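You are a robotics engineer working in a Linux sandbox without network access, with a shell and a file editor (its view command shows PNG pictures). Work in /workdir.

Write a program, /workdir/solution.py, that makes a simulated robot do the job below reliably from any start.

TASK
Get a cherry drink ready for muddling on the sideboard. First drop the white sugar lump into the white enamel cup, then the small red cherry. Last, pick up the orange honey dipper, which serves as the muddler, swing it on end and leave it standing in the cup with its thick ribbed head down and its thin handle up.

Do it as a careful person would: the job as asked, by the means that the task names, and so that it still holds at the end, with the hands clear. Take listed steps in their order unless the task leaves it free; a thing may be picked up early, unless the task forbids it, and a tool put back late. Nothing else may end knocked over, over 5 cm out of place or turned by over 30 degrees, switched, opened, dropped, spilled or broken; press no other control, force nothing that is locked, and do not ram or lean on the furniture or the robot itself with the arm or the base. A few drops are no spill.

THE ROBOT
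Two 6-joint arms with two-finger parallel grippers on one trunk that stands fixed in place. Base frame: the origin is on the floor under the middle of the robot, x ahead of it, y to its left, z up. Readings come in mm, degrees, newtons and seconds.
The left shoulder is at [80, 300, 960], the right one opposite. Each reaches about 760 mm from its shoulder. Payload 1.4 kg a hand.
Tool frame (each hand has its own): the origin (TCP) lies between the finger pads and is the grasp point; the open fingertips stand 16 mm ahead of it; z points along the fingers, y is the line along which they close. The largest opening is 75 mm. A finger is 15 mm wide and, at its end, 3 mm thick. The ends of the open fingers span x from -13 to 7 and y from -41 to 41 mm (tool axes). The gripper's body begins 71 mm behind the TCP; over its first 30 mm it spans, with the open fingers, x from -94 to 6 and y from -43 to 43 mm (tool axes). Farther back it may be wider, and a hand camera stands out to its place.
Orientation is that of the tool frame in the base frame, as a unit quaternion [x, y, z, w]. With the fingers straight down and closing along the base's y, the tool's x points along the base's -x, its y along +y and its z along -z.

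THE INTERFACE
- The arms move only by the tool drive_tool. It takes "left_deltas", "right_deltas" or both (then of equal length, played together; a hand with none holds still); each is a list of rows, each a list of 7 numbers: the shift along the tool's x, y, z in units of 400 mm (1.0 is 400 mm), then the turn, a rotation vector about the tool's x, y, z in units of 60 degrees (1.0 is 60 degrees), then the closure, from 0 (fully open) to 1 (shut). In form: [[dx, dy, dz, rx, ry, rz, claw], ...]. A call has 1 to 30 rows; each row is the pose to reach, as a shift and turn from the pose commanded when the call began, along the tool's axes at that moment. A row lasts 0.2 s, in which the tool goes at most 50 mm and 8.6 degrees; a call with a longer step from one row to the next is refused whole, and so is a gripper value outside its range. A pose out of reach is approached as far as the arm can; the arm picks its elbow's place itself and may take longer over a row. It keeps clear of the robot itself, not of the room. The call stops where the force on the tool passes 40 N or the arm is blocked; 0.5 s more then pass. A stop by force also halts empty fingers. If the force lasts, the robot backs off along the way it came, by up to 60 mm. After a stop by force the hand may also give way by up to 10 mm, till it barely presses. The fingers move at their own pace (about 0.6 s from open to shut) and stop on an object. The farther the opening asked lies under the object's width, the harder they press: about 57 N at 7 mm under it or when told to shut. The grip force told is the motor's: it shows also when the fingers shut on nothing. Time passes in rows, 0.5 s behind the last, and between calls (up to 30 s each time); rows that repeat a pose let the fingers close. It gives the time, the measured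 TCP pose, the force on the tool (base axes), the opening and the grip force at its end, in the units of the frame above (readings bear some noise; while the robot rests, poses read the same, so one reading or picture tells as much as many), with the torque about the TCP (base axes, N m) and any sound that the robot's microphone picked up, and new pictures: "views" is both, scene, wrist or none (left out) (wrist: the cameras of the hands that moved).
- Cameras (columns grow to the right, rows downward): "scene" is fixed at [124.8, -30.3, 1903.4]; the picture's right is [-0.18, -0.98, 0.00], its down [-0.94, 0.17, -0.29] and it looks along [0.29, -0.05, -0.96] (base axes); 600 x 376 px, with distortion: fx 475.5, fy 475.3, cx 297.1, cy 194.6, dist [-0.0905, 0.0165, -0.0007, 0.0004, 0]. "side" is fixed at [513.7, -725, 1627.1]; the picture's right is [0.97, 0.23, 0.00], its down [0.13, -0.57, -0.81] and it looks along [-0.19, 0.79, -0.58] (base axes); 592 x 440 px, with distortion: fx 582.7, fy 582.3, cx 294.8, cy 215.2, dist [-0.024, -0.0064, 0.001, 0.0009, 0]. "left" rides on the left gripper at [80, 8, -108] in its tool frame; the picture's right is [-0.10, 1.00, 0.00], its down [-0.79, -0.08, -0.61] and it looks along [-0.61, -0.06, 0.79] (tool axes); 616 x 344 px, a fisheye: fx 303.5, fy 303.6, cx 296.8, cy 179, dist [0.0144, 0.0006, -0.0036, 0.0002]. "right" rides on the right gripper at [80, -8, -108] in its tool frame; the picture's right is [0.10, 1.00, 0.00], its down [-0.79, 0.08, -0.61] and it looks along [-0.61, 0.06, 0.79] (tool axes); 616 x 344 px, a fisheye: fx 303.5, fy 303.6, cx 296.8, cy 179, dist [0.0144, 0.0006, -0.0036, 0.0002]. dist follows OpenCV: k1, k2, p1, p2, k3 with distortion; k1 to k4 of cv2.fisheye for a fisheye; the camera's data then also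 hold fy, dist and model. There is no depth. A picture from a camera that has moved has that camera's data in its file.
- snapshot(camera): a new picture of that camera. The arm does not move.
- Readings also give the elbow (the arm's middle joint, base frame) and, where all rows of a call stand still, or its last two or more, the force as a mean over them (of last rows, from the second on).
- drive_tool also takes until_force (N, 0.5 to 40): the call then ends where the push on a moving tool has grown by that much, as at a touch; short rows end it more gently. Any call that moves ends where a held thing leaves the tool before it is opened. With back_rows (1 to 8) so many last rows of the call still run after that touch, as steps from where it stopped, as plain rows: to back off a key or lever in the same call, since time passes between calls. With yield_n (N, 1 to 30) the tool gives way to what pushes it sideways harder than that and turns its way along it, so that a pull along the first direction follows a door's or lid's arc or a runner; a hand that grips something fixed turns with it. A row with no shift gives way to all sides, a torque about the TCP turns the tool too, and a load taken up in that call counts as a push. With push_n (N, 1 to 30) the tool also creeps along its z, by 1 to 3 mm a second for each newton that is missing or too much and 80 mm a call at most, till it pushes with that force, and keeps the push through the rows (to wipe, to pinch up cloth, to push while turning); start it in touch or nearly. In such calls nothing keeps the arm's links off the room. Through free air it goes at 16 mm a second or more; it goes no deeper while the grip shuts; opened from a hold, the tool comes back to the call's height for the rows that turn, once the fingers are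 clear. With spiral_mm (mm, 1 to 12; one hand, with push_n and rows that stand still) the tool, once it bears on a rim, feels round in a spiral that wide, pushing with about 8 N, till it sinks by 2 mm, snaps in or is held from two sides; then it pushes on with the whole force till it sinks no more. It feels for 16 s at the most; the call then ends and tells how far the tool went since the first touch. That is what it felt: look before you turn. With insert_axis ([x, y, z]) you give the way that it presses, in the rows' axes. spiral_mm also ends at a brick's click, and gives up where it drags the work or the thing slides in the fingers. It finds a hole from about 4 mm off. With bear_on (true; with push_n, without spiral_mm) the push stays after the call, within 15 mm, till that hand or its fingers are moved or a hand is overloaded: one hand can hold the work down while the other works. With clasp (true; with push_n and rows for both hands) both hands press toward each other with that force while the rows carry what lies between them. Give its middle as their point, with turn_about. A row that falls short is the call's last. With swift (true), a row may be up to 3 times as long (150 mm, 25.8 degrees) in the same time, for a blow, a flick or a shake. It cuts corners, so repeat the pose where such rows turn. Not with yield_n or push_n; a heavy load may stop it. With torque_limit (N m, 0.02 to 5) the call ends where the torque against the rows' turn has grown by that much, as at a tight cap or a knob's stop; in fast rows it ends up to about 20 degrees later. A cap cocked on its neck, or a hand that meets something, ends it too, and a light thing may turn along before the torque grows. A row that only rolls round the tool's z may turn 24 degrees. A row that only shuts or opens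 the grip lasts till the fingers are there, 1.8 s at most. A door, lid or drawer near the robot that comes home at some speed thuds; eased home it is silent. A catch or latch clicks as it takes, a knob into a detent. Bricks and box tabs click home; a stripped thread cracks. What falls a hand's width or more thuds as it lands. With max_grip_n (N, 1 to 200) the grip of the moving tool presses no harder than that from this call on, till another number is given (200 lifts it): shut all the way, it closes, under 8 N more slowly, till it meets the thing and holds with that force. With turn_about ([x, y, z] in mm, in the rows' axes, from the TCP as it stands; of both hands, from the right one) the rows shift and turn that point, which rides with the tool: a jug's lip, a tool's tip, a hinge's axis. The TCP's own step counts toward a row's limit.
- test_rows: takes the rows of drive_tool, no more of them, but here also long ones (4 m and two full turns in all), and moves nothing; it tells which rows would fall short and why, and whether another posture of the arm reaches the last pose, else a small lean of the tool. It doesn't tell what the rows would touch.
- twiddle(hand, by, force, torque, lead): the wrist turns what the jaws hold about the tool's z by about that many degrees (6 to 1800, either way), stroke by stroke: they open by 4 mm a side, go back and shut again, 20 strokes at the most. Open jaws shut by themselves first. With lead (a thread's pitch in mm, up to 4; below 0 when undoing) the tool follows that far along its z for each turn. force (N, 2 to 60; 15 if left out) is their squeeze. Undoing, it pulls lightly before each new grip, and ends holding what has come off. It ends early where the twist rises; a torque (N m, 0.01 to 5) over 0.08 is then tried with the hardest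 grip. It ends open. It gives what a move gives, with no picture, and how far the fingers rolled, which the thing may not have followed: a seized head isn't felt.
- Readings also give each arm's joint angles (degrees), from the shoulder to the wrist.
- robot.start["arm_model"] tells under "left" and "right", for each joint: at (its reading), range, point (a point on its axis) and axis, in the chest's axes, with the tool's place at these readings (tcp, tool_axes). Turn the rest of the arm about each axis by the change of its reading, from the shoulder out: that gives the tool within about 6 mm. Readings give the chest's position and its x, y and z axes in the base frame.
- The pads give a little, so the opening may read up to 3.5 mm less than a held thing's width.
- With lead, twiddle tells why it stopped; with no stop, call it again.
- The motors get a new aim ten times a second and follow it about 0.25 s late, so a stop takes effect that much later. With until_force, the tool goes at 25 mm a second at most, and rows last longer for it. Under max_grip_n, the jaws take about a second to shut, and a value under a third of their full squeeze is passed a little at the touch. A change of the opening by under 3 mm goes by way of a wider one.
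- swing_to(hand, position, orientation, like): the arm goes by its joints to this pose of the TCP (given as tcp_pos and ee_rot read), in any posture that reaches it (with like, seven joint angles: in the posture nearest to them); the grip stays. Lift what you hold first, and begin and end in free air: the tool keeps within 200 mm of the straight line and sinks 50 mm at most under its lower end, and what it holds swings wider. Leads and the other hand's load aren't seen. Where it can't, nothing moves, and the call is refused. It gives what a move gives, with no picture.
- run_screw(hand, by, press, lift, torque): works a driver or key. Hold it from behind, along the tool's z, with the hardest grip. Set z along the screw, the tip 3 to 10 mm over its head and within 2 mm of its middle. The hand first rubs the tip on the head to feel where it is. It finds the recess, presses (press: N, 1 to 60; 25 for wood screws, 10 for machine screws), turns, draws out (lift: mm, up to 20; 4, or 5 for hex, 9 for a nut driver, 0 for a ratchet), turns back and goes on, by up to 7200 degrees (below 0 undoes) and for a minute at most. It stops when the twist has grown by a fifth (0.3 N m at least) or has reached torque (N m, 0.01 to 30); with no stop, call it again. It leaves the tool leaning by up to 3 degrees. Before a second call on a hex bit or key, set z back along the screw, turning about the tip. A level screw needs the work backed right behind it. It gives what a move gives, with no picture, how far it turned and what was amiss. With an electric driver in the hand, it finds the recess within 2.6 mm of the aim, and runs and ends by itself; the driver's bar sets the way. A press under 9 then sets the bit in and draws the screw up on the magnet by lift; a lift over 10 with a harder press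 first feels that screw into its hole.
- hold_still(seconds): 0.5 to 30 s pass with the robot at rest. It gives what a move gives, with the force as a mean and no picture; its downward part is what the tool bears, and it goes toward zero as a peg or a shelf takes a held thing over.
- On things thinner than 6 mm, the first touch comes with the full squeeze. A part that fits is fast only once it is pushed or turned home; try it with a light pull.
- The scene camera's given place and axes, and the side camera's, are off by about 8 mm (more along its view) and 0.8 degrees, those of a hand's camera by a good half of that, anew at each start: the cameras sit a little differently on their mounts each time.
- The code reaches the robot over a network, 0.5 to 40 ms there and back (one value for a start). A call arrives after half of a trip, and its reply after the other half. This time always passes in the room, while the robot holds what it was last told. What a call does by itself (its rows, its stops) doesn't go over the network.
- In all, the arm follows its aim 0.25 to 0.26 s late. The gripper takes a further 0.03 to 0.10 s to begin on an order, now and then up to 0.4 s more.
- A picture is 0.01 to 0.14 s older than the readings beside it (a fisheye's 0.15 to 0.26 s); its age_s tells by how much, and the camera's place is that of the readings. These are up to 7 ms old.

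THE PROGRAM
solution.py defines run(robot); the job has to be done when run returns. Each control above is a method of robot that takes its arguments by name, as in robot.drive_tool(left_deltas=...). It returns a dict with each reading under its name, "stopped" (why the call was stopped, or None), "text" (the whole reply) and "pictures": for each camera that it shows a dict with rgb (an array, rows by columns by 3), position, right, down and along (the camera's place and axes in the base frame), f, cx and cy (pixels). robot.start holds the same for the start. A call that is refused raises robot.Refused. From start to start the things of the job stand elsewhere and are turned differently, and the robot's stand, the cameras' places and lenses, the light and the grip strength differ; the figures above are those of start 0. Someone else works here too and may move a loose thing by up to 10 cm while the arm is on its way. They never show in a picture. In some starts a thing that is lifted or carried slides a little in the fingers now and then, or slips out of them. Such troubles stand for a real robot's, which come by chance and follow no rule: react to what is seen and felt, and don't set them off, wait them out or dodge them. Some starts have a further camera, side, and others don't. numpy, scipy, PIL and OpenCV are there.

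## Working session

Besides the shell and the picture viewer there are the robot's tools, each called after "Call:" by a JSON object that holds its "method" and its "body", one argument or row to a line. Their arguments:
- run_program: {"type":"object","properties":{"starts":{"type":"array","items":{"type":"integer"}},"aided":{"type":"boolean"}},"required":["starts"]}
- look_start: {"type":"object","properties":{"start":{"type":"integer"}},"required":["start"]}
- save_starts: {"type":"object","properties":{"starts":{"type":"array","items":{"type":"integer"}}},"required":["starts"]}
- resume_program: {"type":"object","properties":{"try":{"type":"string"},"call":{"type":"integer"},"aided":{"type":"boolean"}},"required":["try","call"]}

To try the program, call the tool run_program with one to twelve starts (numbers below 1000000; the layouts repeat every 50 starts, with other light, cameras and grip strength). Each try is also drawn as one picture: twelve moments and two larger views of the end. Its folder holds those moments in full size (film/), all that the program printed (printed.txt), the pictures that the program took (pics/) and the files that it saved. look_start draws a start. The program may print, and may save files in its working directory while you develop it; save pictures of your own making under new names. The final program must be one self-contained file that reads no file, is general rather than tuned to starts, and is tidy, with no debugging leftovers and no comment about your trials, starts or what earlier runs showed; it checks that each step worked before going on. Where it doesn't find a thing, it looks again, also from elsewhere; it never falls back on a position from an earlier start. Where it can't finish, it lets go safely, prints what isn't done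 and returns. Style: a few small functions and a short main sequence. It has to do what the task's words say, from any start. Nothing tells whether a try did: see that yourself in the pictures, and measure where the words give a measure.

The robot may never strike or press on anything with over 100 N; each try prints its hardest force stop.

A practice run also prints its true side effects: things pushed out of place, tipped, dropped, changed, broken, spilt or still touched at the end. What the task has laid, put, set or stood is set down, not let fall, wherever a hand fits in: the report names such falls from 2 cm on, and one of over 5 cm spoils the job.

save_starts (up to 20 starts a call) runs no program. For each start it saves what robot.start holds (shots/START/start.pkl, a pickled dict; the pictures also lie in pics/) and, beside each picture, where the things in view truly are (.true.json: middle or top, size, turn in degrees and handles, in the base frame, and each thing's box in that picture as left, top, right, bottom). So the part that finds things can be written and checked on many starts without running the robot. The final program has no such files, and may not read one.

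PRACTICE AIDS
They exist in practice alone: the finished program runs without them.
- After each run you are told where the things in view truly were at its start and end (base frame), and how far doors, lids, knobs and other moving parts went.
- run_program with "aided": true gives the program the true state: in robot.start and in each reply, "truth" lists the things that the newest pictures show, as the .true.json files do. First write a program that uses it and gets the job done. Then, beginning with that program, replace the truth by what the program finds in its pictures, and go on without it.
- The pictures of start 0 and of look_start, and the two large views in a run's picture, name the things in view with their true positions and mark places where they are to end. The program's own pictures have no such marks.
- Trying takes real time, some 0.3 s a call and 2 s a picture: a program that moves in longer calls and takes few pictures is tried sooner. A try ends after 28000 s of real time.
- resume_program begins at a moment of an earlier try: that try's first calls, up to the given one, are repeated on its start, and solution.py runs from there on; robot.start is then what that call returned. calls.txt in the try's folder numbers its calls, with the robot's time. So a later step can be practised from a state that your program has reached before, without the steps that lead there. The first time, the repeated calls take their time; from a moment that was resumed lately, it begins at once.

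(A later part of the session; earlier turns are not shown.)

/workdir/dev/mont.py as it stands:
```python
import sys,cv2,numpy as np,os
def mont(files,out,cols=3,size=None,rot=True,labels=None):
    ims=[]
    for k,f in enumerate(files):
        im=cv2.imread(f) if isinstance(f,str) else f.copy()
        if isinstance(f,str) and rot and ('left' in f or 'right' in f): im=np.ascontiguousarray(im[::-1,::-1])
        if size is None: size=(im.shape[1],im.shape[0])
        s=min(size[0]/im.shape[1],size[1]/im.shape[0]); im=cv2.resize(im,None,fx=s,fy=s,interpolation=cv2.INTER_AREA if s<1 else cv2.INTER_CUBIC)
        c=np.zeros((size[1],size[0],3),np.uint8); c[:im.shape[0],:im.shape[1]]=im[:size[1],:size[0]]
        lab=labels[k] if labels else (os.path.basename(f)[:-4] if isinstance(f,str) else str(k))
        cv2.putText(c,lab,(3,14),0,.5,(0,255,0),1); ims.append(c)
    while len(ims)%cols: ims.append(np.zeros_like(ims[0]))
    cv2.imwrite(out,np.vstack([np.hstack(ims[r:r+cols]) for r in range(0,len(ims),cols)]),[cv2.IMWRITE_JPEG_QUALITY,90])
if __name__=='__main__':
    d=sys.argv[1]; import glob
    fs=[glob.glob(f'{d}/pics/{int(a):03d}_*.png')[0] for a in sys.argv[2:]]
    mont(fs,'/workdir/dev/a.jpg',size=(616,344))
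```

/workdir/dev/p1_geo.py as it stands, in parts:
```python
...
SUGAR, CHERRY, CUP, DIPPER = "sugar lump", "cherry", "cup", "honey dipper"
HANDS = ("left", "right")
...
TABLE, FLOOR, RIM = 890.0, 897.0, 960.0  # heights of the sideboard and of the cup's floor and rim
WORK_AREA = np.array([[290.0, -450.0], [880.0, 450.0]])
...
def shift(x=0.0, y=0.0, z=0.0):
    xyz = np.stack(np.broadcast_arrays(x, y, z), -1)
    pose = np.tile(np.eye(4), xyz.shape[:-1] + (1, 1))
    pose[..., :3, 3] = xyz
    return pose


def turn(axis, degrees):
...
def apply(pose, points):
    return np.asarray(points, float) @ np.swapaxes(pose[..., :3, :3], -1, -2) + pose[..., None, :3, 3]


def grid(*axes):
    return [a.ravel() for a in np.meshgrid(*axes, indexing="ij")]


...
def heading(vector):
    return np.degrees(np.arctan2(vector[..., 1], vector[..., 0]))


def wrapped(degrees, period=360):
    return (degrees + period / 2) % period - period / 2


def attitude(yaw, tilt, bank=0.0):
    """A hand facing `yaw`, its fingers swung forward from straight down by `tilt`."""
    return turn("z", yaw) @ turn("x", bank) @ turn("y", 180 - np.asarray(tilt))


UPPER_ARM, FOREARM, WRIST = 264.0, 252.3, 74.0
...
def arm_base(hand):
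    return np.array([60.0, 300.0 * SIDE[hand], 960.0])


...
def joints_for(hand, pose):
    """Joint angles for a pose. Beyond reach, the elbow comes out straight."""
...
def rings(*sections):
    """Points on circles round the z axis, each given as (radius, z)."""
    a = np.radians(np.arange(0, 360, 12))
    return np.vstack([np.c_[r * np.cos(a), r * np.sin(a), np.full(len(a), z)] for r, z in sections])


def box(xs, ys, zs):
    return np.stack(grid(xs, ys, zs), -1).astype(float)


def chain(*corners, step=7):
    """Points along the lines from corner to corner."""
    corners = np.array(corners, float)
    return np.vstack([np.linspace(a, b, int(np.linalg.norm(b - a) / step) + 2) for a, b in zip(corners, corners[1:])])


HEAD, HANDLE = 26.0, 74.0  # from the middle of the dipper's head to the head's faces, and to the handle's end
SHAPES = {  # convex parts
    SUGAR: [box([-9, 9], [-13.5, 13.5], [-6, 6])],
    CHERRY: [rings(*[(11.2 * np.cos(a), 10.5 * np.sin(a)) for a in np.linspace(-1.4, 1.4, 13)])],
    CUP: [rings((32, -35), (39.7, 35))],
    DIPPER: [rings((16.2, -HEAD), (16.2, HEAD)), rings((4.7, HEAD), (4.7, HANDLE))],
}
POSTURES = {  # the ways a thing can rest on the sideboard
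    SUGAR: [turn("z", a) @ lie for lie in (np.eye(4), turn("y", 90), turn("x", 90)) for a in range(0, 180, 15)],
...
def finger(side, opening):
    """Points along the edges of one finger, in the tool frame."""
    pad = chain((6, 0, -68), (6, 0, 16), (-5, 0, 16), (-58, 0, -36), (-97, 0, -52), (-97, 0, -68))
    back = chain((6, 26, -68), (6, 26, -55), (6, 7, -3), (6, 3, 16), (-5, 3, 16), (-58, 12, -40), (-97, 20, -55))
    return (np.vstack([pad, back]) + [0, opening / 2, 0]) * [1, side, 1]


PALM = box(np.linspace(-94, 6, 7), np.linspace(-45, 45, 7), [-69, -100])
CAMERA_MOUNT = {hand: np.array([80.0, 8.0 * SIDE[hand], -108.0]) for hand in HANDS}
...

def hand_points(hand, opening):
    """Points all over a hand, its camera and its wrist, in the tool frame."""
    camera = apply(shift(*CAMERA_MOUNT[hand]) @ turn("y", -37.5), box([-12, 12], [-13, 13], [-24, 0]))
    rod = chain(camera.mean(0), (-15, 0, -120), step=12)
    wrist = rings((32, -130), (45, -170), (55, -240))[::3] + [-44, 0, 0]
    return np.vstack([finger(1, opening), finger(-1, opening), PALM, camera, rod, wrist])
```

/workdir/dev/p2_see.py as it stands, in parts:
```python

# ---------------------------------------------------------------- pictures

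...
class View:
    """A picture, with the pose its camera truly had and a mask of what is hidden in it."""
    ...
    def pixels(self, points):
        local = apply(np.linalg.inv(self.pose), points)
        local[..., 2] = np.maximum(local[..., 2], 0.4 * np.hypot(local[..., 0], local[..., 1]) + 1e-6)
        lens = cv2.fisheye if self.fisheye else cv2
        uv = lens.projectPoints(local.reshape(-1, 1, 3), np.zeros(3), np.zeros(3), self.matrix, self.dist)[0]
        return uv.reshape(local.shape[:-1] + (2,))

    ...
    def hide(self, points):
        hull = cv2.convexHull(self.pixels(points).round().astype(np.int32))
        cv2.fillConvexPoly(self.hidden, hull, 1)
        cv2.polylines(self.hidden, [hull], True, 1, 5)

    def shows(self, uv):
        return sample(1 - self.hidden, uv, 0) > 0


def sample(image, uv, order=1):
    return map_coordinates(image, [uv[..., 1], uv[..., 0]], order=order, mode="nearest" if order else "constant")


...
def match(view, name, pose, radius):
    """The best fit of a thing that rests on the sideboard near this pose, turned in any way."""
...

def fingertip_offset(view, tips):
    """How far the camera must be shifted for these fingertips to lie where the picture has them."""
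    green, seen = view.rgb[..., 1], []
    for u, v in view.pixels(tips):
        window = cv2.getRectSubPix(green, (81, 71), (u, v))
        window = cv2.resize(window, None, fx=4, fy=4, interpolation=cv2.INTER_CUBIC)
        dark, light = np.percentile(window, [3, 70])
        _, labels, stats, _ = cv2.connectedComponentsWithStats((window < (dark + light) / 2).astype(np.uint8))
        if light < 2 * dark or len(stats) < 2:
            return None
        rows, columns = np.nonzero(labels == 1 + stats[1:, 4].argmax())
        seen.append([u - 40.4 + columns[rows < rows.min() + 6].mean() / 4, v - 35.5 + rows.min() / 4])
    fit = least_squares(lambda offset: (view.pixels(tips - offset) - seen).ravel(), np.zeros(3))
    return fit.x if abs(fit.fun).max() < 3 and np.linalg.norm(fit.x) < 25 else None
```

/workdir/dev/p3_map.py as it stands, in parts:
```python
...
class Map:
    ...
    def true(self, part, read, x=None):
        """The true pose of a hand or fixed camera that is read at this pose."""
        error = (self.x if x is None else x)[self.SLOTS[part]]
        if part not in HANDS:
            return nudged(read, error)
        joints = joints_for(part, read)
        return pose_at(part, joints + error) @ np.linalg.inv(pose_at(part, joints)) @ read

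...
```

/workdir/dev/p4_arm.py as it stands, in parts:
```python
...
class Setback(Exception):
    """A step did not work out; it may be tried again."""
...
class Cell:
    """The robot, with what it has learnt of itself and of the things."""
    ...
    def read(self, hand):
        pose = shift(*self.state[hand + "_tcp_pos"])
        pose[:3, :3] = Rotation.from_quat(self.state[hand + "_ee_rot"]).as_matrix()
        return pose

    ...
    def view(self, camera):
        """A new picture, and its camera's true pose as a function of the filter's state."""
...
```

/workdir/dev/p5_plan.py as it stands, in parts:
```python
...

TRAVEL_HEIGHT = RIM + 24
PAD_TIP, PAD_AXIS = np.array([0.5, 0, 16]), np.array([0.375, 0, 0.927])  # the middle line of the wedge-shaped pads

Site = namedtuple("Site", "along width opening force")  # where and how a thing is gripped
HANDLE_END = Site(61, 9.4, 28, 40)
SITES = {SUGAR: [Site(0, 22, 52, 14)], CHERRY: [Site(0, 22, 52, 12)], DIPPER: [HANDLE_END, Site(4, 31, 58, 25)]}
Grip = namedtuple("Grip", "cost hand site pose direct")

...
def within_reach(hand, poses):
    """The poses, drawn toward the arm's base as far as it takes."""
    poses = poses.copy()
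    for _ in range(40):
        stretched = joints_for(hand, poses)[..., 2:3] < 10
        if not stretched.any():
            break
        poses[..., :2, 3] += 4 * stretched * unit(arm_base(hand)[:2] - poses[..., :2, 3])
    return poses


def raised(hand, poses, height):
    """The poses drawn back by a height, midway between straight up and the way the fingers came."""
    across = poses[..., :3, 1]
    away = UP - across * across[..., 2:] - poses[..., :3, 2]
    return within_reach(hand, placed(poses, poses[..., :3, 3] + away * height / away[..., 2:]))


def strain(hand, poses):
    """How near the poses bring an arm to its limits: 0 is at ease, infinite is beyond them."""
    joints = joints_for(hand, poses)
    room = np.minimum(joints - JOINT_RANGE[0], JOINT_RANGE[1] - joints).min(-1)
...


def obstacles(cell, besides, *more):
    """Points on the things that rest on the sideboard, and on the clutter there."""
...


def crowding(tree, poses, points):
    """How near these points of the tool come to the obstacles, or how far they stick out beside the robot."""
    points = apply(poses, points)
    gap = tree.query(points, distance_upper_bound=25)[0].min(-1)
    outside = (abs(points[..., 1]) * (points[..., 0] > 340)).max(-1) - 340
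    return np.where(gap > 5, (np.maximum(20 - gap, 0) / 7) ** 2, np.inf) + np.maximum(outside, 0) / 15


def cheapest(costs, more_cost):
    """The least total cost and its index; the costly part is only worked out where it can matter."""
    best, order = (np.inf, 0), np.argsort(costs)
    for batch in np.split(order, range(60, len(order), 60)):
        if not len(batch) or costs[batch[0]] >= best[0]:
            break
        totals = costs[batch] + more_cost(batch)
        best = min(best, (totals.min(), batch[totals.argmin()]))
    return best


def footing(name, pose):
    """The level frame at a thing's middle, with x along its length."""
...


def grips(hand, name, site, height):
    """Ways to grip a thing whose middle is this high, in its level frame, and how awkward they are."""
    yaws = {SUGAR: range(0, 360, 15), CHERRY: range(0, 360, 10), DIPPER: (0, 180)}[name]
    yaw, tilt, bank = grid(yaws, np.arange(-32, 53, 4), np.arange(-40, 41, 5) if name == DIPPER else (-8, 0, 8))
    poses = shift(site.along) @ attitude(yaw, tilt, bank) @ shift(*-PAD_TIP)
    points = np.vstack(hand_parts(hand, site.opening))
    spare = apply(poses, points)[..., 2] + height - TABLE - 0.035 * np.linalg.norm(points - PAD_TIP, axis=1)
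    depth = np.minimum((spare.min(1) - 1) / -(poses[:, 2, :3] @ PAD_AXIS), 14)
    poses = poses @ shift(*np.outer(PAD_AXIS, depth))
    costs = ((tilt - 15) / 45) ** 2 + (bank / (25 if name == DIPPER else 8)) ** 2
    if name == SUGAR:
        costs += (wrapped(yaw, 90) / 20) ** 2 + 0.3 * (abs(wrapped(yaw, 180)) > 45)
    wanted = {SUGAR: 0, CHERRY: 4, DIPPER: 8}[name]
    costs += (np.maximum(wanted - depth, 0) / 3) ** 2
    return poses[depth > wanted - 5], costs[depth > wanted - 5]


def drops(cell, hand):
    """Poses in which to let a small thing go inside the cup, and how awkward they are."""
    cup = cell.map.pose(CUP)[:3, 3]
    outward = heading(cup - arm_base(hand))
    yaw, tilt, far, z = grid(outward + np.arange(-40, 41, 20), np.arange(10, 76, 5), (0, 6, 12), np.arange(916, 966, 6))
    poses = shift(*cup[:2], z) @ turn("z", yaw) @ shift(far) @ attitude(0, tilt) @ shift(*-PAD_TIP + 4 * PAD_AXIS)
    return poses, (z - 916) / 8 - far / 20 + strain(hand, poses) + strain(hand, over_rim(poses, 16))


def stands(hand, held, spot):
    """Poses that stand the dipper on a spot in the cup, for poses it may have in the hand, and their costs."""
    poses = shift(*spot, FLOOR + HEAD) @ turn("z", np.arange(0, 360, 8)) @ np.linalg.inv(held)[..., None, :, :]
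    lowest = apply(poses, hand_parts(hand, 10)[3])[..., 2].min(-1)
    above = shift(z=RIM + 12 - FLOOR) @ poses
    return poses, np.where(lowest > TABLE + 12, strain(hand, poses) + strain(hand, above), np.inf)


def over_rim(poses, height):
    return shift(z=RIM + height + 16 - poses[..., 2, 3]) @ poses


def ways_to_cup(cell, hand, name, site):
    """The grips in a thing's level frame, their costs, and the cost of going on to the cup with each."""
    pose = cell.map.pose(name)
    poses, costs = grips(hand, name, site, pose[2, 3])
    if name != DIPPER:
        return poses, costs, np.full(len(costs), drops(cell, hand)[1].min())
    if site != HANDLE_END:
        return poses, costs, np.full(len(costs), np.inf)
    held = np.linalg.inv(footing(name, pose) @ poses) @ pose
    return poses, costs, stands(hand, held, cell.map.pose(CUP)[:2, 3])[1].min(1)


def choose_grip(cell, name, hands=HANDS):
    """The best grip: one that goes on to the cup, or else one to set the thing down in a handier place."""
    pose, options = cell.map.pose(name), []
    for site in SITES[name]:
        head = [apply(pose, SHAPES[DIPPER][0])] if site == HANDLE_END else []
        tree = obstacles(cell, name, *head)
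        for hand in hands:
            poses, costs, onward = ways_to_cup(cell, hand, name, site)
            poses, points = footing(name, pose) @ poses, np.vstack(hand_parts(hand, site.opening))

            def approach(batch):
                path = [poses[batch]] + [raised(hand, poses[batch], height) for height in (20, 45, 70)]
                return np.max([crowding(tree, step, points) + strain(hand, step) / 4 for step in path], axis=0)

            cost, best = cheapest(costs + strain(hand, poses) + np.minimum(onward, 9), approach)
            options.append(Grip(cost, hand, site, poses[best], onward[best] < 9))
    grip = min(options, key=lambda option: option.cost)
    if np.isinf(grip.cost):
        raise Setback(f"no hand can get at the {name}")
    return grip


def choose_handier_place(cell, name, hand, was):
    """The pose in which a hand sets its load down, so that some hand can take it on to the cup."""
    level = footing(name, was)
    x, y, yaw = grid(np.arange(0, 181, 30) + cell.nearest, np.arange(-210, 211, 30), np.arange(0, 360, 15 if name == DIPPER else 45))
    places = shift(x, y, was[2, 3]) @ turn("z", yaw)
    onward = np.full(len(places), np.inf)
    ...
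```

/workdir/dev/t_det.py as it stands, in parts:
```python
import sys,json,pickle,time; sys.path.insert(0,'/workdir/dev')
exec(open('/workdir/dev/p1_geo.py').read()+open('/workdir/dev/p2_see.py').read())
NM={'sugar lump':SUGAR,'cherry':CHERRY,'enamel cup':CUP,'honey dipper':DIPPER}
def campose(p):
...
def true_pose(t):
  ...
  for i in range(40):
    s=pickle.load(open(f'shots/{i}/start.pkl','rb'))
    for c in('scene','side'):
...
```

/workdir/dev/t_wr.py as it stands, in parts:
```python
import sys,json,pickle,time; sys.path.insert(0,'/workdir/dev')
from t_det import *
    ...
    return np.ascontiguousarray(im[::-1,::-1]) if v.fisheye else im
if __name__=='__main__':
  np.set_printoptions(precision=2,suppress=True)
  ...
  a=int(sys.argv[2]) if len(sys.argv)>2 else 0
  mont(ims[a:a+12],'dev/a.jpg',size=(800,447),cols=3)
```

```bash
cd /workdir && python3 - <<'EOF'
s=open('dev/p1_geo.py').read()
i=s.index('def hand_points')
s=s[:i]+'''def hand_parts(hand, opening):
    """Points on the fingers, the palm, the camera and the wrist of a hand, in the tool frame."""
    camera = apply(shift(*CAMERA_MOUNT[hand]) @ turn("y", -37.5), box([-12, 12], [-13, 13], [-24, 0]))
    camera = np.vstack([camera, chain(camera.mean(0), (-15, 0, -120), step=12)])
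    wrist = rings((40, -120), (50, -170), (60, -240))[::3] + [-44, 0, 0]
    return [finger(1, opening), finger(-1, opening), PALM, camera, wrist]


def links(hand, pose):
    """The corners of boxes round the upper arm, the forearm and the wrist's link."""
    base, *bends = joints_for(hand, pose)[:4]
    ends = [shift(*arm_base(hand)) @ turn("z", base) @ shift(20)]
    for bend, length in zip(bends, (UPPER_ARM, FOREARM, WRIST)):
        ends.append(ends[-1] @ turn("y", bend) @ shift(z=length))
    return [apply(np.array(pair), box(*[[-42, 42]] * 3)).reshape(-1, 3) for pair in zip(ends, ends[1:])]
'''
s=s.replace('''POSTURES = {''','''SURFACES = {
    SUGAR: box([-9, 0, 9], [-13.5, 0, 13.5], [-6, 6]),
    CHERRY: SHAPES[CHERRY][0][::7],
    CUP: rings(*np.linspace((31, -35), (38.5, 35), 11)),
    DIPPER: np.vstack([rings(*np.linspace((16, -HEAD), (16, HEAD), 7))[::2], chain((0, 0, -HEAD), (0, 0, HANDLE))]),
}
POSTURES = {''')
s=s.replace('''    return (np.vstack([pad, back]) + [0, opening / 2, 0]) * [1, side, 1]''','''    ribs = chain((6, 7, -3), (-24, 5, -3), (6, 13, -20), (-42, 9, -20), (6, 19, -36), (-58, 12, -40), (6, 26, -55), step=10)
    return (np.vstack([pad, back, ribs]) + [0, opening / 2, 0]) * [1, side, 1]''')
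open('dev/p1_geo.py','w').write(s)
s=open('dev/p5_plan.py').read()
i=s.index('def choose_handier_place')
s=s[:i]+'''def choose_handier_place(cell, was):
    """The pose in which a hand sets its load down, so that some hand can take it on to the cup."""
    hand, name, held = cell.load
    site, tree = SITES[name][0], obstacles(cell, name)
    x, y, yaw = grid(cell.front + np.arange(0, 151, 25), np.arange(-210, 211, 30), np.arange(0, 360, 15))
    places = shift(x, y, was[2, 3]) @ turn("z", yaw)
    poses = places @ np.linalg.inv(footing(name, was)) @ was @ np.linalg.inv(held)
    reachable = np.isfinite(strain(hand, poses))
    places, poses = places[reachable], poses[reachable]
    onward, takers = np.full(len(places), 12 + places[:, 0, 3] / 50), poses.copy()
    for taker in HANDS:
        takes, costs, to_cup = ways_to_cup(cell, taker, name, site, was)
        few = np.argsort(costs + to_cup)[:100]
        takes = places[:, None] @ takes[few]
        totals = (costs + to_cup)[few] + strain(taker, takes)
        better = totals.min(1) < onward
        onward[better], takers[better] = totals.min(1)[better], takes[better, totals.argmin(1)[better]]

    def room(batch):
        roomy = crowding(tree, places[batch], SURFACES[CUP][::9] * [2, 1, 0] + [20, 0, 0])
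        return roomy + approach(hand, tree, poses[batch], 58) + approach(hand, tree, takers[batch], site.opening)

    cost, best = cheapest(onward + strain(hand, poses), room)
    if np.isinf(cost):
        raise Setback(f"there is no place to set the {name} down")
    return poses[best]
'''
s=s.replace('''def ways_to_cup(cell, hand, name, site):
    """The grips in a thing's level frame, their costs, and the cost of going on to the cup with each."""
    pose = cell.map.pose(name)
''','''def ways_to_cup(cell, hand, name, site, pose):
    """The grips in a resting thing's level frame, their costs, and the cost of going on to the cup with each."""
''')
s=s.replace('''            poses, costs, onward = ways_to_cup(cell, hand, name, site)
            poses, points = footing(name, pose) @ poses, np.vstack(hand_parts(hand, site.opening))

            def approach(batch):
                path = [poses[batch]] + [raised(hand, poses[batch], height) for height in (20, 45, 70)]
                return np.max([crowding(tree, step, points) + strain(hand, step) / 4 for step in path], axis=0)

            cost, best = cheapest(costs + strain(hand, poses) + np.minimum(onward, 9), approach)
            options.append(Grip(cost, hand, site, poses[best], onward[best] < 9))''','''            poses, costs, onward = ways_to_cup(cell, hand, name, site, pose)
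            poses = footing(name, pose) @ poses
            costs += strain(hand, poses) + np.minimum(onward, DETOUR)
            cost, best = cheapest(costs, lambda batch: approach(hand, tree, poses[batch], site.opening))
            options.append(Grip(cost, hand, site, poses[best], onward[best] < DETOUR))''')
s=s.replace('''def cheapest(''','''def approach(hand, tree, poses, opening):
    """How crowded the way down to these poses is."""
    points = np.vstack(hand_parts(hand, opening))
    return np.max([crowding(tree, raised(hand, poses, height), points) for height in (0, 20, 45, 70)], axis=0)


def cheapest(''')
s=s.replace("TRAVEL_HEIGHT = RIM + 24\n","TRAVEL_HEIGHT = RIM + 24\nDETOUR = 9.0  # the cost of setting a thing down on its way and gripping it anew\n")
s=s.replace("def choose_grip(cell, name, hands=HANDS):","def choose_grip(cell, name):").replace("for hand in hands:","for hand in HANDS:")
s=s.replace("stretched = joints_for(hand, poses)[..., 2:3] < 10","stretched = joints_for(hand, poses)[..., 2:3] < 9")
s=s.replace("""    return poses, (z - 916) / 8 - far / 20 + strain(hand, poses) + strain(hand, over_rim(poses, 16))""","""    return poses, (z - 916) / 12 + strain(hand, poses) + strain(hand, over_rim(poses)) / 2""")
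s=s.replace("""def over_rim(poses, height):
    return shift(z=RIM + height + 16 - poses[..., 2, 3]) @ poses""","""def over_rim(poses):
    return shift(z=RIM + 30 - poses[..., 2, 3]) @ poses""")
s=s.replace("strain(hand, poses) + strain(hand, above), np.inf)","(strain(hand, poses) + strain(hand, above)) / 2, np.inf)")
open('dev/p5_plan.py','w').write(s)
s=open('dev/p2_see.py').read()
s=s.replace('''def fingertip_offset''','''def clutter(view):
    """Columns of points over whatever in the picture is pale, not wood, and not hidden."""
    pale = ~view.wood & (view.hidden == 0) & (view.rgb[..., 1] > 1.3 * np.median(view.rgb[view.wood, 1]))
    pale = cv2.morphologyEx(pale.astype(np.uint8), cv2.MORPH_OPEN, np.ones((3, 3)))
    cells = box(*[np.arange(*span, 7) for span in WORK_AREA.T], [TABLE + 15])
    cells = cells[sample(pale, view.pixels(cells), 0) > 0]
    return np.vstack([cells + [0, 0, z] for z in (-10, 0, 10, 20, 30)])


def fingertip_offset''')
open('dev/p2_see.py','w').write(s)
EOF
cat > dev/t_plan.py <<'EOF'
import sys; sys.path.insert(0,'/workdir/dev')
from t_wr import *
for f in('p3_map','p4_arm','p5_plan'): exec(open(f'/workdir/dev/{f}.py').read())
class R_: pass
def mk(i):
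    s=pickle.load(open(f'shots/{i}/start.pkl','rb')); r=R_(); r.start=s; c=Cell(r)
    th={t['name']:t for k in('scene','side') for t in json.load(open(f'shots/{i}/pics/000_{k}.true.json'))['things']}
    p=s['pictures']['scene']; v=View(p,campose(p))
    for n in NM:
        c.map.put(NM[n],true_pose(th[n]),1)
        sn=match(v,NM[n],true_pose(th[n]),14)
        for part in SHAPES[NM[n]]: v.hide(apply(sn.pose,part))
    for h in HANDS:
        for part in [apply(c.pose(h),q) for q in hand_parts(h,75)]+links(h,c.pose(h)): v.hide(part)
    c.clutter=clutter(v); c.front=min(c.map.pose(n)[0,3] for n in SHAPES); c.missing=set()
    return c,v
def desc(g):
    P=g.pose; bank=np.degrees(np.arcsin(P[2,1])); tilt=np.degrees(np.arctan2(-P[2,0],-P[2,2]))
    return '%s%s c%.1f t%d b%d e%d'%(g.hand[0],'' if g.direct else '*%d'%g.site.along,g.cost,round(tilt),round(bank),joints_for(g.hand,P)[2])
def sim(c):
    out=[]
    for n in(SUGAR,CHERRY,DIPPER):
        for k in range(4):
            try:
                g=choose_grip(c,n); out.append(desc(g))
                if g.direct: break
                was=c.map.pose(n); c.load=Load(g.hand,n,np.linalg.inv(g.pose)@was)
                P=choose_handier_place(c,was); c.map.put(n,P@c.load.pose,1); c.load=None; out.append('->(%d,%d)'%tuple(c.map.pose(n)[:2,3]))
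            except Setback as e: out.append('FAIL '+str(e)); break
        else: out.append('FAIL loops')
        del c.map.resting[n]; out.append('|')
    return ' '.join(out)
if __name__=='__main__':
    ims=[]
    for i in range(40):
        c,v=mk(i); t=time.time(); print(i,sim(c),'%.1fs'%(time.time()-t))
        im=v.rgb[...,::-1].astype(np.uint8).copy(); im[v.hidden>0]//=2
        for u in v.pixels(c.clutter[c.clutter[:,2]==905]): cv2.circle(im,tuple(u.round().astype(int).tolist()),1,(255,0,0),-1)
        ims.append(im)
    mont(ims[:20],'dev/a.jpg',cols=4,size=(375,235))
EOF
python3 dev/t_plan.py
```

```text
0 l c0.0 t16 b0 e87 | l c0.0 t20 b0 e36 | l c1.0 t16 b-5 e52 | 0.7s
1 l c0.7 t52 b0 e109 | l c5.0 t48 b0 e26 | r*4 c9.5 t44 b-5 e27 ->(463,149) l c2.0 t12 b15 e86 | 0.7s
2 l c0.0 t16 b0 e91 | l c0.0 t16 b0 e50 | r c0.4 t20 b5 e78 | 0.4s
3 l c0.0 t16 b0 e88 | l c0.0 t20 b0 e43 | r c0.8 t-12 b-15 e60 | 0.4s
4 l c0.0 t16 b0 e77 | l c0.0 t16 b0 e49 | r*4 c9.4 t40 b5 e27 ->(433,150) l c1.8 t-12 b0 e67 | 0.8s
5 l c0.2 t8 b0 e58 | l c0.0 t16 b0 e64 | l*4 c9.0 t24 b0 e32 ->(480,120) l c0.4 t-12 b0 e63 | 1.1s
6 l c0.2 t36 b0 e31 | l c0.0 t16 b0 e41 | r c0.4 t-12 b-5 e71 | 0.5s
7 l c0.3 t32 b0 e51 | l c0.1 t28 b0 e36 | l c1.0 t-12 b0 e50 | 0.5s
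8 l c0.0 t16 b0 e91 | l c0.1 t28 b0 e29 | r*4 c9.0 t20 b0 e44 ->(362,90) l c0.4 t-12 b0 e87 | 0.9s
9 l c0.3 t16 b0 e77 | l c0.1 t28 b0 e32 | FAIL no hand can get at the honey dipper | 0.3s
10 l c0.0 t16 b0 e88 | l c0.0 t16 b0 e54 | r*4 c9.1 t28 b-5 e32 ->(386,59) l c0.4 t-12 b0 e79 | 0.9s
11 l c0.7 t52 b0 e87 | l c0.0 t16 b0 e70 | r c0.4 t20 b0 e63 | 0.4s
12 l c0.0 t16 b0 e80 | l c0.5 t48 b0 e62 | r c6.0 t-20 b35 e130 | 0.4s
13 l c0.0 t16 b0 e41 | l c0.0 t16 b0 e93 | r c0.4 t-12 b0 e93 | 0.5s
14 l c0.0 t16 b0 e45 | l c0.2 t36 b0 e36 | r*61 c11.8 t12 b25 e30 ->(495,-90) r c0.5 t-12 b10 e57 | 1.1s
15 l c0.4 t32 b0 e86 | l c0.0 t24 b0 e57 | l c5.1 t24 b35 e27 | 0.6s
16 l c0.0 t16 b0 e68 | l c0.3 t40 b0 e30 | r*61 c11.7 t24 b-30 e26 ->(454,150) l c0.3 t24 b5 e98 | 0.8s
17 r c0.3 t16 b0 e46 | l c0.0 t16 b0 e59 | r*4 c9.9 t8 b10 e93 ->(531,-210) r c0.4 t-12 b-5 e59 | 1.0s
18 l c0.0 t20 b0 e55 | l c2.6 t40 b0 e27 | r*61 c12.4 t12 b-35 e21 ->(515,-120) r c0.5 t-12 b-10 e51 | 0.7s
19 l c0.7 t44 b0 e32 | l c0.0 t20 b0 e44 | r*4 c9.0 t24 b0 e39 ->(528,-210) r c0.4 t-12 b-5 e60 | 0.7s
20 l c0.1 t32 b0 e28 | l c0.0 t16 b0 e47 | r*4 c9.0 t16 b0 e47 ->(439,-210) r c0.3 t24 b0 e78 | 0.9s
21 l c0.5 t48 b0 e28 | l c0.2 t36 b0 e34 | r c7.5 t12 b-5 e58 | 0.4s
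22 l c0.0 t16 b0 e60 | l c0.3 t40 b0 e37 | r c1.7 t-12 b-25 e20 | 0.4s
23 l c0.0 t16 b0 e45 | l c0.1 t28 b0 e35 | l c0.6 t24 b5 e48 | 0.4s
24 l c0.2 t36 b0 e39 | l c0.0 t16 b0 e47 | r*4 c9.1 t32 b0 e33 ->(394,90) l c0.4 t-12 b0 e78 | 1.0s
25 l c0.0 t16 b0 e56 | l c1.0 t52 b0 e21 | r*61 c10.9 t28 b-25 e27 ->(517,-210) r c0.5 t-12 b-10 e56 | 0.8s
26 l c3.1 t48 b0 e26 | l c0.0 t16 b0 e60 | r c1.5 t-12 b-15 e23 | 0.3s
27 l c0.1 t24 b0 e51 | l c0.0 t16 b0 e91 | r*4 c9.1 t28 b0 e28 ->(400,60) l c0.4 t-12 b0 e74 | 0.8s
28 l c0.3 t16 b0 e51 | l c0.0 t16 b0 e62 | l c4.1 t16 b-35 e30 | 0.3s
29 l c0.0 t16 b0 e63 | l c0.4 t36 b0 e57 | r c2.1 t-12 b25 e19 | 0.3s
30 l c0.0 t20 b0 e51 | l c0.3 t40 b0 e34 | r*4 c9.0 t8 b0 e76 ->(440,-180) r c0.4 t-12 b-5 e79 | 0.9s
31 l c0.0 t16 b0 e87 | l c0.3 t40 b0 e69 | l c0.8 t36 b10 e26 | 0.6s
32 l c0.7 t44 b0 e30 | l c0.1 t32 b0 e30 | r*4 c9.0 t20 b0 e47 ->(536,-180) r c1.1 t-12 b-20 e36 | 0.9s
33 l c0.0 t16 b0 e66 | l c0.1 t28 b0 e29 | l c6.0 t-16 b40 e12 | 0.6s
34 l c0.4 t28 b0 e36 | l c0.3 t40 b0 e34 | r*61 c9.0 t24 b0 e107 ->(426,-150) r c0.4 t-12 b0 e82 | 1.1s
35 l c0.3 t16 b0 e62 | l c0.0 t24 b0 e32 | r c3.4 t-12 b-35 e26 | 1.0s
36 l c0.0 t20 b0 e41 | l c0.0 t16 b0 e46 | r*4 c9.2 t32 b0 e27 ->(445,89) l c0.4 t-12 b-5 e68 | 1.4s
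37 l c0.1 t28 b0 e33 | l c0.2 t36 b0 e32 | r c1.6 t20 b5 e58 | 0.7s
38 l c0.3 t16 b0 e55 | l c0.1 t28 b0 e35 | r c0.7 t20 b0 e44 | 0.6s
39 r c0.0 t20 b0 e50 | l c0.0 t20 b0 e40 | r c1.0 t-16 b5 e30 | 0.7s
```

View /workdir/dev/a.jpg

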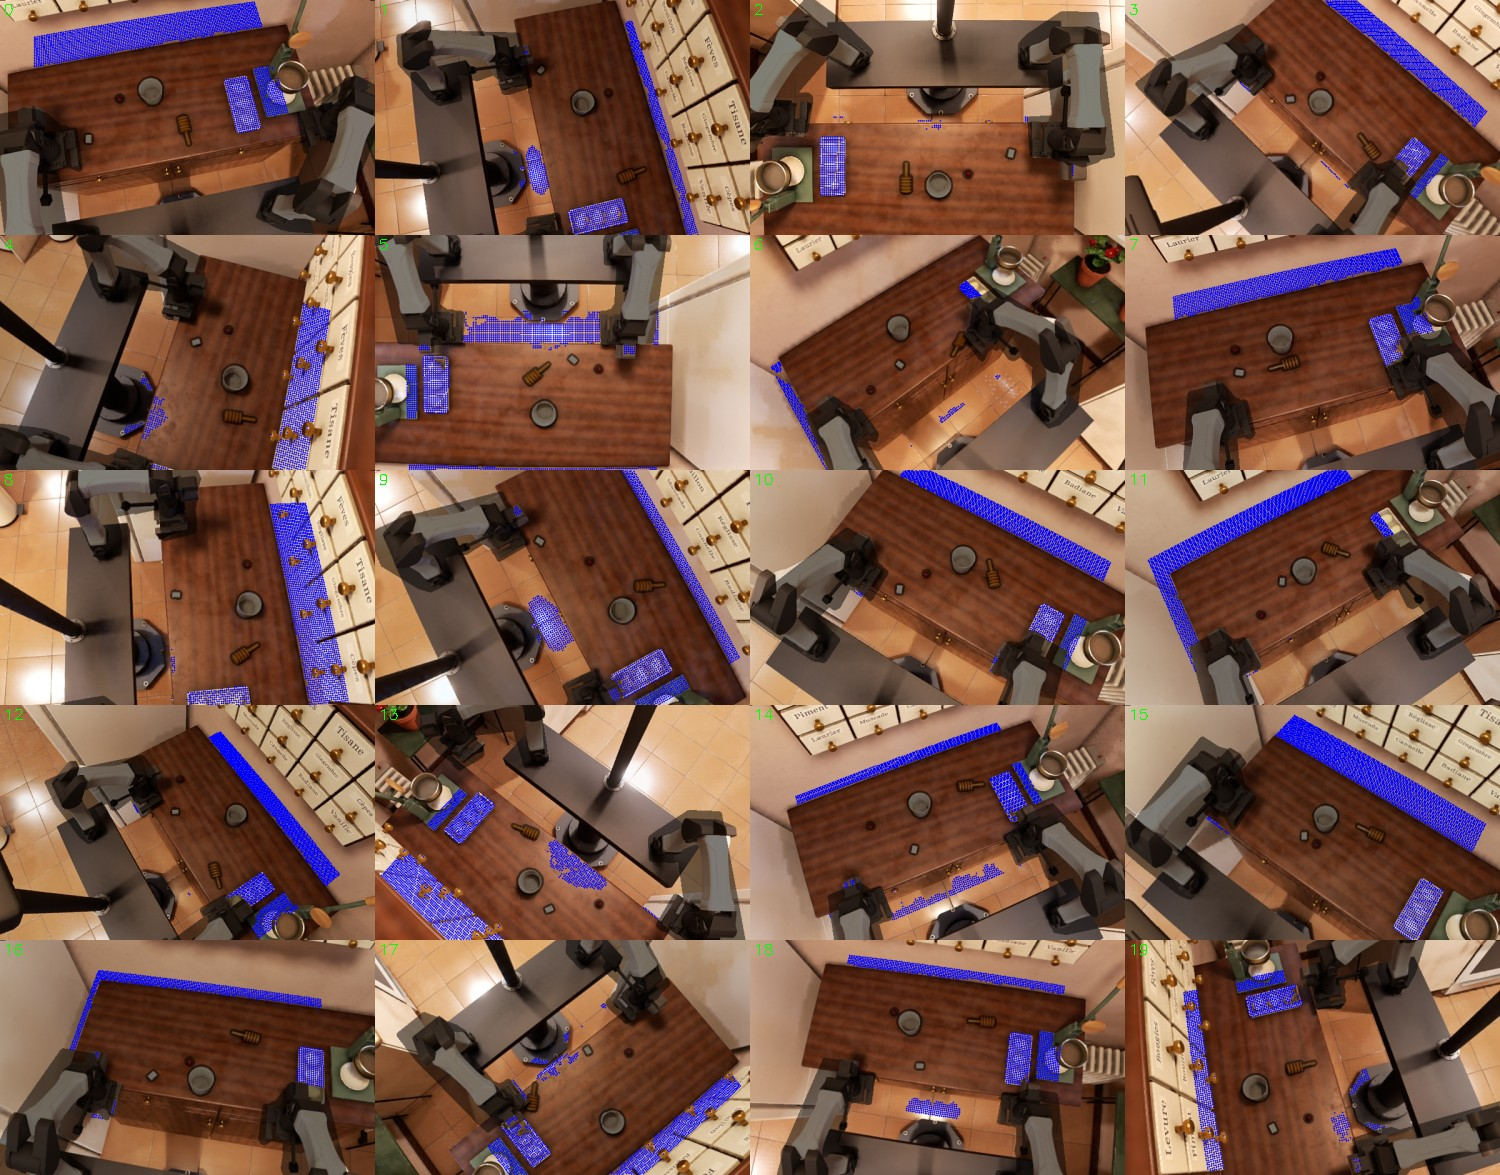

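```bash
cd /workdir && python3 - <<'EOF'
s=open('dev/p2_see.py').read()
i=s.index('def clutter'); j=s.index('def fingertip_offset')
s=s[:i]+'''def clutter(view, front):
    """Columns of points over the pale, unhidden patches that reach onto the sideboard behind x = front."""
    pale = ~view.wood & (view.hidden == 0) & (view.rgb[..., 1] > 1.9 * np.median(view.rgb[view.wood, 1]))
    patches = cv2.connectedComponents(cv2.morphologyEx(pale.astype(np.uint8), cv2.MORPH_OPEN, np.ones((3, 3))))[1]
    cells = box(*[np.arange(*span, 7) for span in WORK_AREA.T], [TABLE + 15])
    patch = sample(patches, view.pixels(cells), 0)
    cells = cells[(patch > 0) & np.isin(patch, patch[cells[:, 0] > front])]
    return np.vstack([cells + [0, 0, z] for z in (-10, 0, 10, 20, 30)])


'''+s[j:]
open('dev/p2_see.py','w').write(s)

s=open('dev/p5_plan.py').read()
i=s.index('def grips('); j=s.index('def choose_grip')
s=s[:i]+'''def grips(hand, name, site, height):
    """Ways to grip a thing whose middle is this high, in its level frame, and how awkward they are."""
    skews = np.arange(0, 360, 15)
    skews = skews[abs(wrapped(skews, 180)) <= site.skew]
    banks = np.arange(-40, 41, 5) if name == DIPPER else np.arange(-16, 17, 8)
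    yaw, tilt, bank = grid(skews, np.arange(-32, 57, 4), banks)
    poses = shift(site.along) @ attitude(yaw, tilt, bank) @ shift(*-PAD_TIP)
    points = np.vstack(hand_parts(hand, site.opening))
    spare = poses[:, 2] @ np.c_[points, np.ones(len(points))].T - 0.035 * np.linalg.norm(points - PAD_TIP, axis=1)
    depth = np.minimum((spare.min(1) + height - TABLE - 1) / -(poses[:, 2, :3] @ PAD_AXIS), 14)
    poses = poses @ shift(*np.outer(PAD_AXIS, depth))
    costs = ((tilt - 15) / 45) ** 2 + (bank / (25 if name == DIPPER else 8)) ** 2
    costs += (np.maximum(site.depth - depth, 0) / 3) ** 2
    if name != CHERRY:
        costs += (wrapped(yaw, 90) / 20) ** 2 + 0.3 * (abs(wrapped(yaw, 180)) > 45)
    return poses[depth > site.depth - 5], costs[depth > site.depth - 5]


def over_rim(poses):
    return shift(z=RIM + 30 - poses[..., 2, 3]) @ poses


def best_drop(cell, hand, opening):
    """The cost and the pose for letting a small thing go as deep in the cup as the fingers fit."""
    cup, tree = cell.map.pose(CUP)[:3, 3], cKDTree(apply(cell.map.pose(CUP), SURFACES[CUP]))
    yaws = heading(cup - arm_base(hand)) + np.arange(-30, 31, 15)
    yaw, tilt, far, z = grid(yaws, np.arange(10, 76, 5), (0, 6, 12), np.arange(916, 966, 6))
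    poses = shift(*cup[:2], z) @ turn("z", yaw) @ shift(far) @ attitude(0, tilt) @ shift(*4 * PAD_AXIS - PAD_TIP)
    points = np.vstack(hand_parts(hand, opening))
    costs = (z - 916) / 8 + strain(hand, poses) + strain(hand, over_rim(poses)) / 2
    cost, best = cheapest(costs, lambda batch: crowding(tree, poses[batch], points, 14))
    return cost, poses[best]


def best_stands(cell, hand, held, spot):
    """For poses of the dipper in a hand, the costs and the hand's poses for standing it on a spot in the cup."""
    poses = shift(*spot, FLOOR + HEAD) @ turn("z", np.arange(0, 360, 8)) @ np.linalg.inv(held)[:, None]
    costs = (strain(hand, poses) + strain(hand, shift(z=RIM + 12 - FLOOR) @ poses)) / 2
    costs, poses = costs.min(1), poses[np.arange(len(held)), costs.argmin(1)]
    tree = cKDTree(apply(cell.map.pose(CUP), SURFACES[CUP]))
    return costs + crowding(tree, poses, np.vstack(hand_parts(hand, 16))), poses


def ways_to_cup(cell, hand, name, site, pose):
    """The grips in a resting thing's level frame, their costs, and the cost of going on to the cup with each."""
    poses, costs = grips(hand, name, site, pose[2, 3])
    if name != DIPPER:
        onward = best_drop(cell, hand, 32)[0]
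    elif site == HANDLE_END:
        held = np.linalg.inv(footing(name, pose) @ poses) @ pose
        onward = best_stands(cell, hand, held, cell.map.pose(CUP)[:2, 3])[0]
    else:
        onward = np.inf
    return poses, costs, np.broadcast_to(onward, costs.shape)


'''+s[j:]
i=s.index('Site = namedtuple'); j=s.index('Grip = namedtuple')
s=s[:i]+'''Site = namedtuple("Site", "along width opening depth skew force")  # where and how a thing is gripped
HANDLE_END = Site(along=61, width=9.4, opening=28, depth=8, skew=0, force=40)
SITES = {
    SUGAR: [Site(along=0, width=22, opening=52, depth=0, skew=90, force=14)],
    CHERRY: [Site(along=0, width=22, opening=50, depth=4, skew=90, force=12)],
    DIPPER: [HANDLE_END, Site(along=0, width=31, opening=58, depth=7, skew=30, force=25)],
}
'''+s[j:]
i=s.index('def crowding('); j=s.index('def approach(')
s=s[:i]+'''def crowding(tree, poses, points, comfort=20):
    """How near these points of the tool come to the obstacles, and how far they stick out beside the robot."""
    points = apply(poses, points)
    gap = tree.query(points, distance_upper_bound=comfort)[0].min(-1)
    outside = (abs(points[..., 1]) * (points[..., 0] > 340)).max(-1) - 340
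    cost = (3 * np.maximum(comfort - gap, 0) / comfort) ** 2 + np.maximum(outside, 0) / 15
    return np.where((gap > 5) & (points[..., 2].min(-1) > TABLE - 3), cost, np.inf)


'''+s[j:]
s=s.replace("DETOUR = 9.0","DETOUR = 8.0")
open('dev/p5_plan.py','w').write(s)
s=open('dev/t_plan.py').read()
s=s.replace("c.clutter=clutter(v); c.front=min(c.map.pose(n)[0,3] for n in SHAPES);","c.front=min(c.map.pose(n)[0,3] for n in SHAPES); c.clutter=clutter(v,c.front);")
s=s.replace("print(i,sim(c),","cl=c.clutter[c.clutter[:,2]==905]; print(i,((abs(cl[:,1])<200)&(cl[:,0]<700)).sum(),((cl[:,1]<-230)&(cl[:,0]<700)).sum(),sim(c),")
open('dev/t_plan.py','w').write(s)
EOF
python3 dev/t_plan.py
```

```text
0 0 570 l c4.5 t16 b0 e87 | l c4.5 t20 b0 e36 | l c2.8 t-24 b-15 e48 | 1.4s
1 0 356 l c5.2 t52 b0 e109 | l c9.7 t52 b8 e26 | r*0 c8.5 t44 b-5 e31 ->(463,149) l c1.0 t-8 b0 e69 | 2.0s
2 0 353 l c4.3 t16 b0 e91 | l c4.3 t16 b0 e50 | r c2.1 t44 b-5 e102 | 1.3s
3 0 284 l c4.1 t16 b0 e88 | l c4.1 t20 b0 e41 | r c0.6 t-8 b-10 e58 | 1.6s
4 0 12 l c4.7 t16 b0 e77 | l c4.7 t16 b0 e49 | r*0 c8.3 t40 b5 e30 ->(433,120) l c0.4 t-12 b-5 e73 | 2.1s
5 0 394 l c5.4 t20 b0 e64 | l c5.4 t16 b0 e64 | r c0.9 t-8 b-15 e27 | 1.0s
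6 0 76 r c6.1 t36 b0 e34 | r c6.6 t52 b0 e31 | r c0.4 t-12 b-5 e71 | 0.9s
7 0 409 l c5.0 t32 b0 e51 | l c4.8 t28 b0 e36 | l c1.0 t-16 b0 e53 | 1.2s
8 0 194 l c5.0 t16 b0 e91 | l c5.1 t28 b0 e29 | r*0 c8.0 t20 b0 e46 ->(337,120) l c0.4 t-12 b0 e95 | 2.0s
9 0 425 r c5.4 t52 b0 e28 | r c4.9 t44 b0 e27 | FAIL no hand can get at the honey dipper | 1.0s
10 0 298 l c4.9 t16 b0 e88 | l c4.9 t16 b0 e54 | r*0 c8.1 t28 b0 e29 ->(386,59) l c0.4 t-12 b0 e79 | 1.4s
11 0 92 l c5.4 t52 b0 e87 | r c4.6 t40 b0 e33 | r c2.6 t40 b-15 e98 | 0.9s
12 0 393 l c5.6 t16 b0 e80 | l c6.2 t48 b0 e55 | r c4.7 t-24 b25 e122 | 0.9s
13 359 382 l c4.3 t16 b0 e41 | l c4.3 t16 b0 e96 | r c0.4 t-8 b0 e93 | 1.5s
14 0 381 l c5.7 t16 b0 e45 | l c5.9 t36 b0 e31 | r*61 c10.1 t8 b20 e14 FAIL there is no place to set the honey dipper down | 1.6s
15 0 353 l c4.8 t32 b0 e86 | l c4.4 t24 b0 e57 | r*61 c8.6 t16 b-20 e33 FAIL there is no place to set the honey dipper down | 3.2s
16 0 263 l c4.2 t16 b0 e68 | l c4.5 t40 b0 e45 | r*61 c10.7 t24 b-30 e26 FAIL there is no place to set the honey dipper down | 2.9s
17 70 331 r c5.7 t16 b0 e46 | r c5.9 t44 b0 e27 | r c3.7 t-4 b-35 e131 | 1.4s
18 0 495 l c4.7 t20 b0 e55 | l c7.1 t40 b0 e27 | r c5.3 t-4 b-40 e10 | 1.5s
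19 0 327 l c7.0 t44 b0 e32 | l c6.3 t20 b0 e45 | r*0 c8.0 t24 b0 e37 ->(528,-210) r c0.4 t-12 b-5 e60 | 2.0s
20 0 289 l c4.3 t32 b0 e28 | l c4.1 t16 b0 e48 | r*0 c8.0 t16 b0 e49 ->(438,-150) r c0.8 t-8 b5 e60 | 3.0s
21 0 355 l c4.9 t48 b0 e28 | l c4.6 t36 b0 e30 | r*0 c8.0 t16 b5 e66 ->(464,-149) r c1.1 t-8 b5 e48 | 2.5s
22 0 226 l c4.2 t16 b0 e60 | l c4.5 t40 b0 e32 | r c1.3 t-8 b-25 e27 | 1.6s
23 381 439 l c4.4 t16 b0 e45 | l c4.4 t28 b0 e37 | r c2.8 t-8 b-15 e93 | 1.7s
24 0 229 l c4.6 t36 b0 e39 | l c4.3 t16 b0 e48 | r*0 c8.1 t32 b0 e36 ->(394,149) l c0.7 t-8 b-15 e106 | 2.8s
25 0 414 l c4.4 t16 b0 e56 | l c5.1 t52 b0 e27 | r*61 c9.9 t28 b-25 e27 FAIL there is no place to set the honey dipper down | 2.7s
26 0 314 l c7.2 t48 b0 e26 | l c4.1 t16 b0 e61 | r c1.5 t-12 b-15 e23 | 1.5s
27 0 280 l c4.7 t24 b0 e51 | l c4.7 t16 b0 e92 | r*0 c8.1 t24 b5 e30 ->(400,60) l c0.4 t-12 b0 e74 | 2.3s
28 0 241 l c4.7 t16 b0 e51 | l c4.4 t16 b0 e64 | l c2.8 t-4 b35 e22 | 1.5s
29 0 435 l c5.6 t16 b0 e63 | l c6.0 t36 b0 e57 | r c1.4 t-8 b25 e31 | 1.7s
30 0 303 l c5.7 t20 b0 e51 | l c6.0 t40 b0 e34 | r c2.0 t-8 b15 e110 | 1.1s
31 0 308 l c4.1 t16 b0 e87 | l c4.4 t40 b0 e69 | l c1.5 t48 b5 e32 | 1.9s
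32 0 205 l c7.1 t44 b0 e30 | r c6.1 t52 b0 e31 | r*0 c8.0 t16 b0 e40 ->(536,-180) r c1.6 t-8 b-25 e23 | 2.1s
33 0 60 r c5.5 t36 b0 e35 | l c6.1 t28 b0 e29 | l c6.0 t-16 b40 e12 | 1.9s
34 0 304 l c5.7 t28 b0 e36 | l c5.6 t40 b0 e32 | r*61 c8.0 t24 b0 e107 ->(426,-150) r c0.4 t-12 b0 e82 | 2.3s
35 0 244 l c4.3 t16 b0 e62 | l c4.1 t24 b0 e33 | r c2.1 t-8 b-30 e30 | 1.9s
36 0 94 r c4.5 t44 b0 e30 | l c5.1 t16 b0 e47 | r*0 c8.1 t32 b0 e29 ->(420,59) l c0.4 t-12 b-5 e75 | 3.4s
37 0 237 l c5.3 t28 b0 e33 | l c5.4 t36 b0 e33 | l c4.5 t-4 b40 e17 | 1.3s
38 230 341 l c4.6 t16 b0 e55 | l c4.4 t28 b0 e35 | r c3.7 t36 b-15 e82 | 2.0s
39 0 281 l c5.3 t20 b0 e63 | l c5.3 t20 b0 e40 | r c1.0 t-16 b5 e30 | 1.3s
```

```bash
cd /workdir && cat > dev/t_x.py <<'EOF'
from t_plan import *
np.set_printoptions(precision=1,suppress=True,linewidth=150)
rows=[]
for i in range(40):
    c,v=mk(i); th={t['name']:t for k in('scene','side') for t in json.load(open(f'shots/{i}/pics/000_{k}.true.json'))['things']}
    m=np.median(v.rgb[v.wood,1]); d=th['boiled potato dish']['centre']
    p=v.pixels(box(d[0]+np.arange(-85,86,5),d[1]+np.arange(-25,26,5),[905])); g=sample(v.rgb[...,1],p)[v.shows(p)]
    p=v.pixels(box(np.arange(d[0]-115,700,5),np.arange(-200,200,5),[890])); h=sample(v.rgb[...,1],p)[v.shows(p)]
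    rows.append([m,np.percentile(g,25) if len(g)>50 else np.nan,np.percentile(h,99.5)])
rows=np.array(rows); print(rows.T)
c,v=mk(9); pose=c.map.pose(DIPPER); site=SITES[DIPPER][1]
P,cs=grips('right',DIPPER,site,906); P=footing(DIPPER,pose)@P; j=joints_for('right',P); k=np.argsort(-j[:,2])[:3]; print(pose[:3,3],j[k],cs[k])
for hand,i in (('left',0),('left',19),('left',3)):
    c,v=mk(i); cost,P=best_drop(c,hand,32); print(cost,P[:3,3]-c.map.pose(CUP)[:3,3],P[:3,2],apply(P,[PAD_TIP]))
EOF
python3 dev/t_x.py
```

```text
[[ 48.   39.   69.   52.   52.   67.   51.   49.   53.   46.   52.   51.   41.   66.   51.   42.   40.   56.   47.   55.   44.   46.   45.   61.
   46.   54.   43.   40.   59.   41.   34.   47.   58.   48.   46.   57.   45.   54.   63.   67. ]
 [150.2 124.8 179.6 131.8   nan 154.9 131.5 131.1 159.  114.3 144.4 137.7 133.4 155.1 127.5 145.9 128.5 101.5 140.5 119.2 136.7 127.6 119.7 163.9
  128.1 156.  102.7 114.8  71.8 135.6 116.1  61.7 104.4  41.7  82.3 168.4 135.8 156.  143.6 132.5]
 [ 74.1  72.7 135.1  86.3 108.6 117.2  72.7  69.9 101.9  79.8  85.7  77.8  64.6 189.5  77.6  73.3  60.6 114.1  74.3 133.1  63.1  68.2  52.3 155.7
   71.5  87.4  61.   56.6  94.4  60.   68.9  74.9 128.5 116.4  99.1  91.4  69.6  84.3 158.5 103.9]]
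[697.2 -77.9 906.2] [[  19.2   58.9   32.4   54.    -4.7 -160. ]
 [  19.6   59.6   30.8   37.2    5.5   16.8]
 [  22.9   61.5   27.5   56.5    5.9 -144.7]] [4.2 3.7 2.5]
4.537127605170367 [ 3.6 -2.1 30.5] [ 0.5 -0.3 -0.8] [[552.1  10.5 942.1]]
6.302853366313467 [ 0.4 -0.2 43.3] [ 0.8 -0.4 -0.4] [[685.1 -18.7 961.1]]
4.042105084308261 [-0.1  0.1 31.7] [ 0.4 -0.2 -0.9] [[450.1  36.5 942. ]]
```

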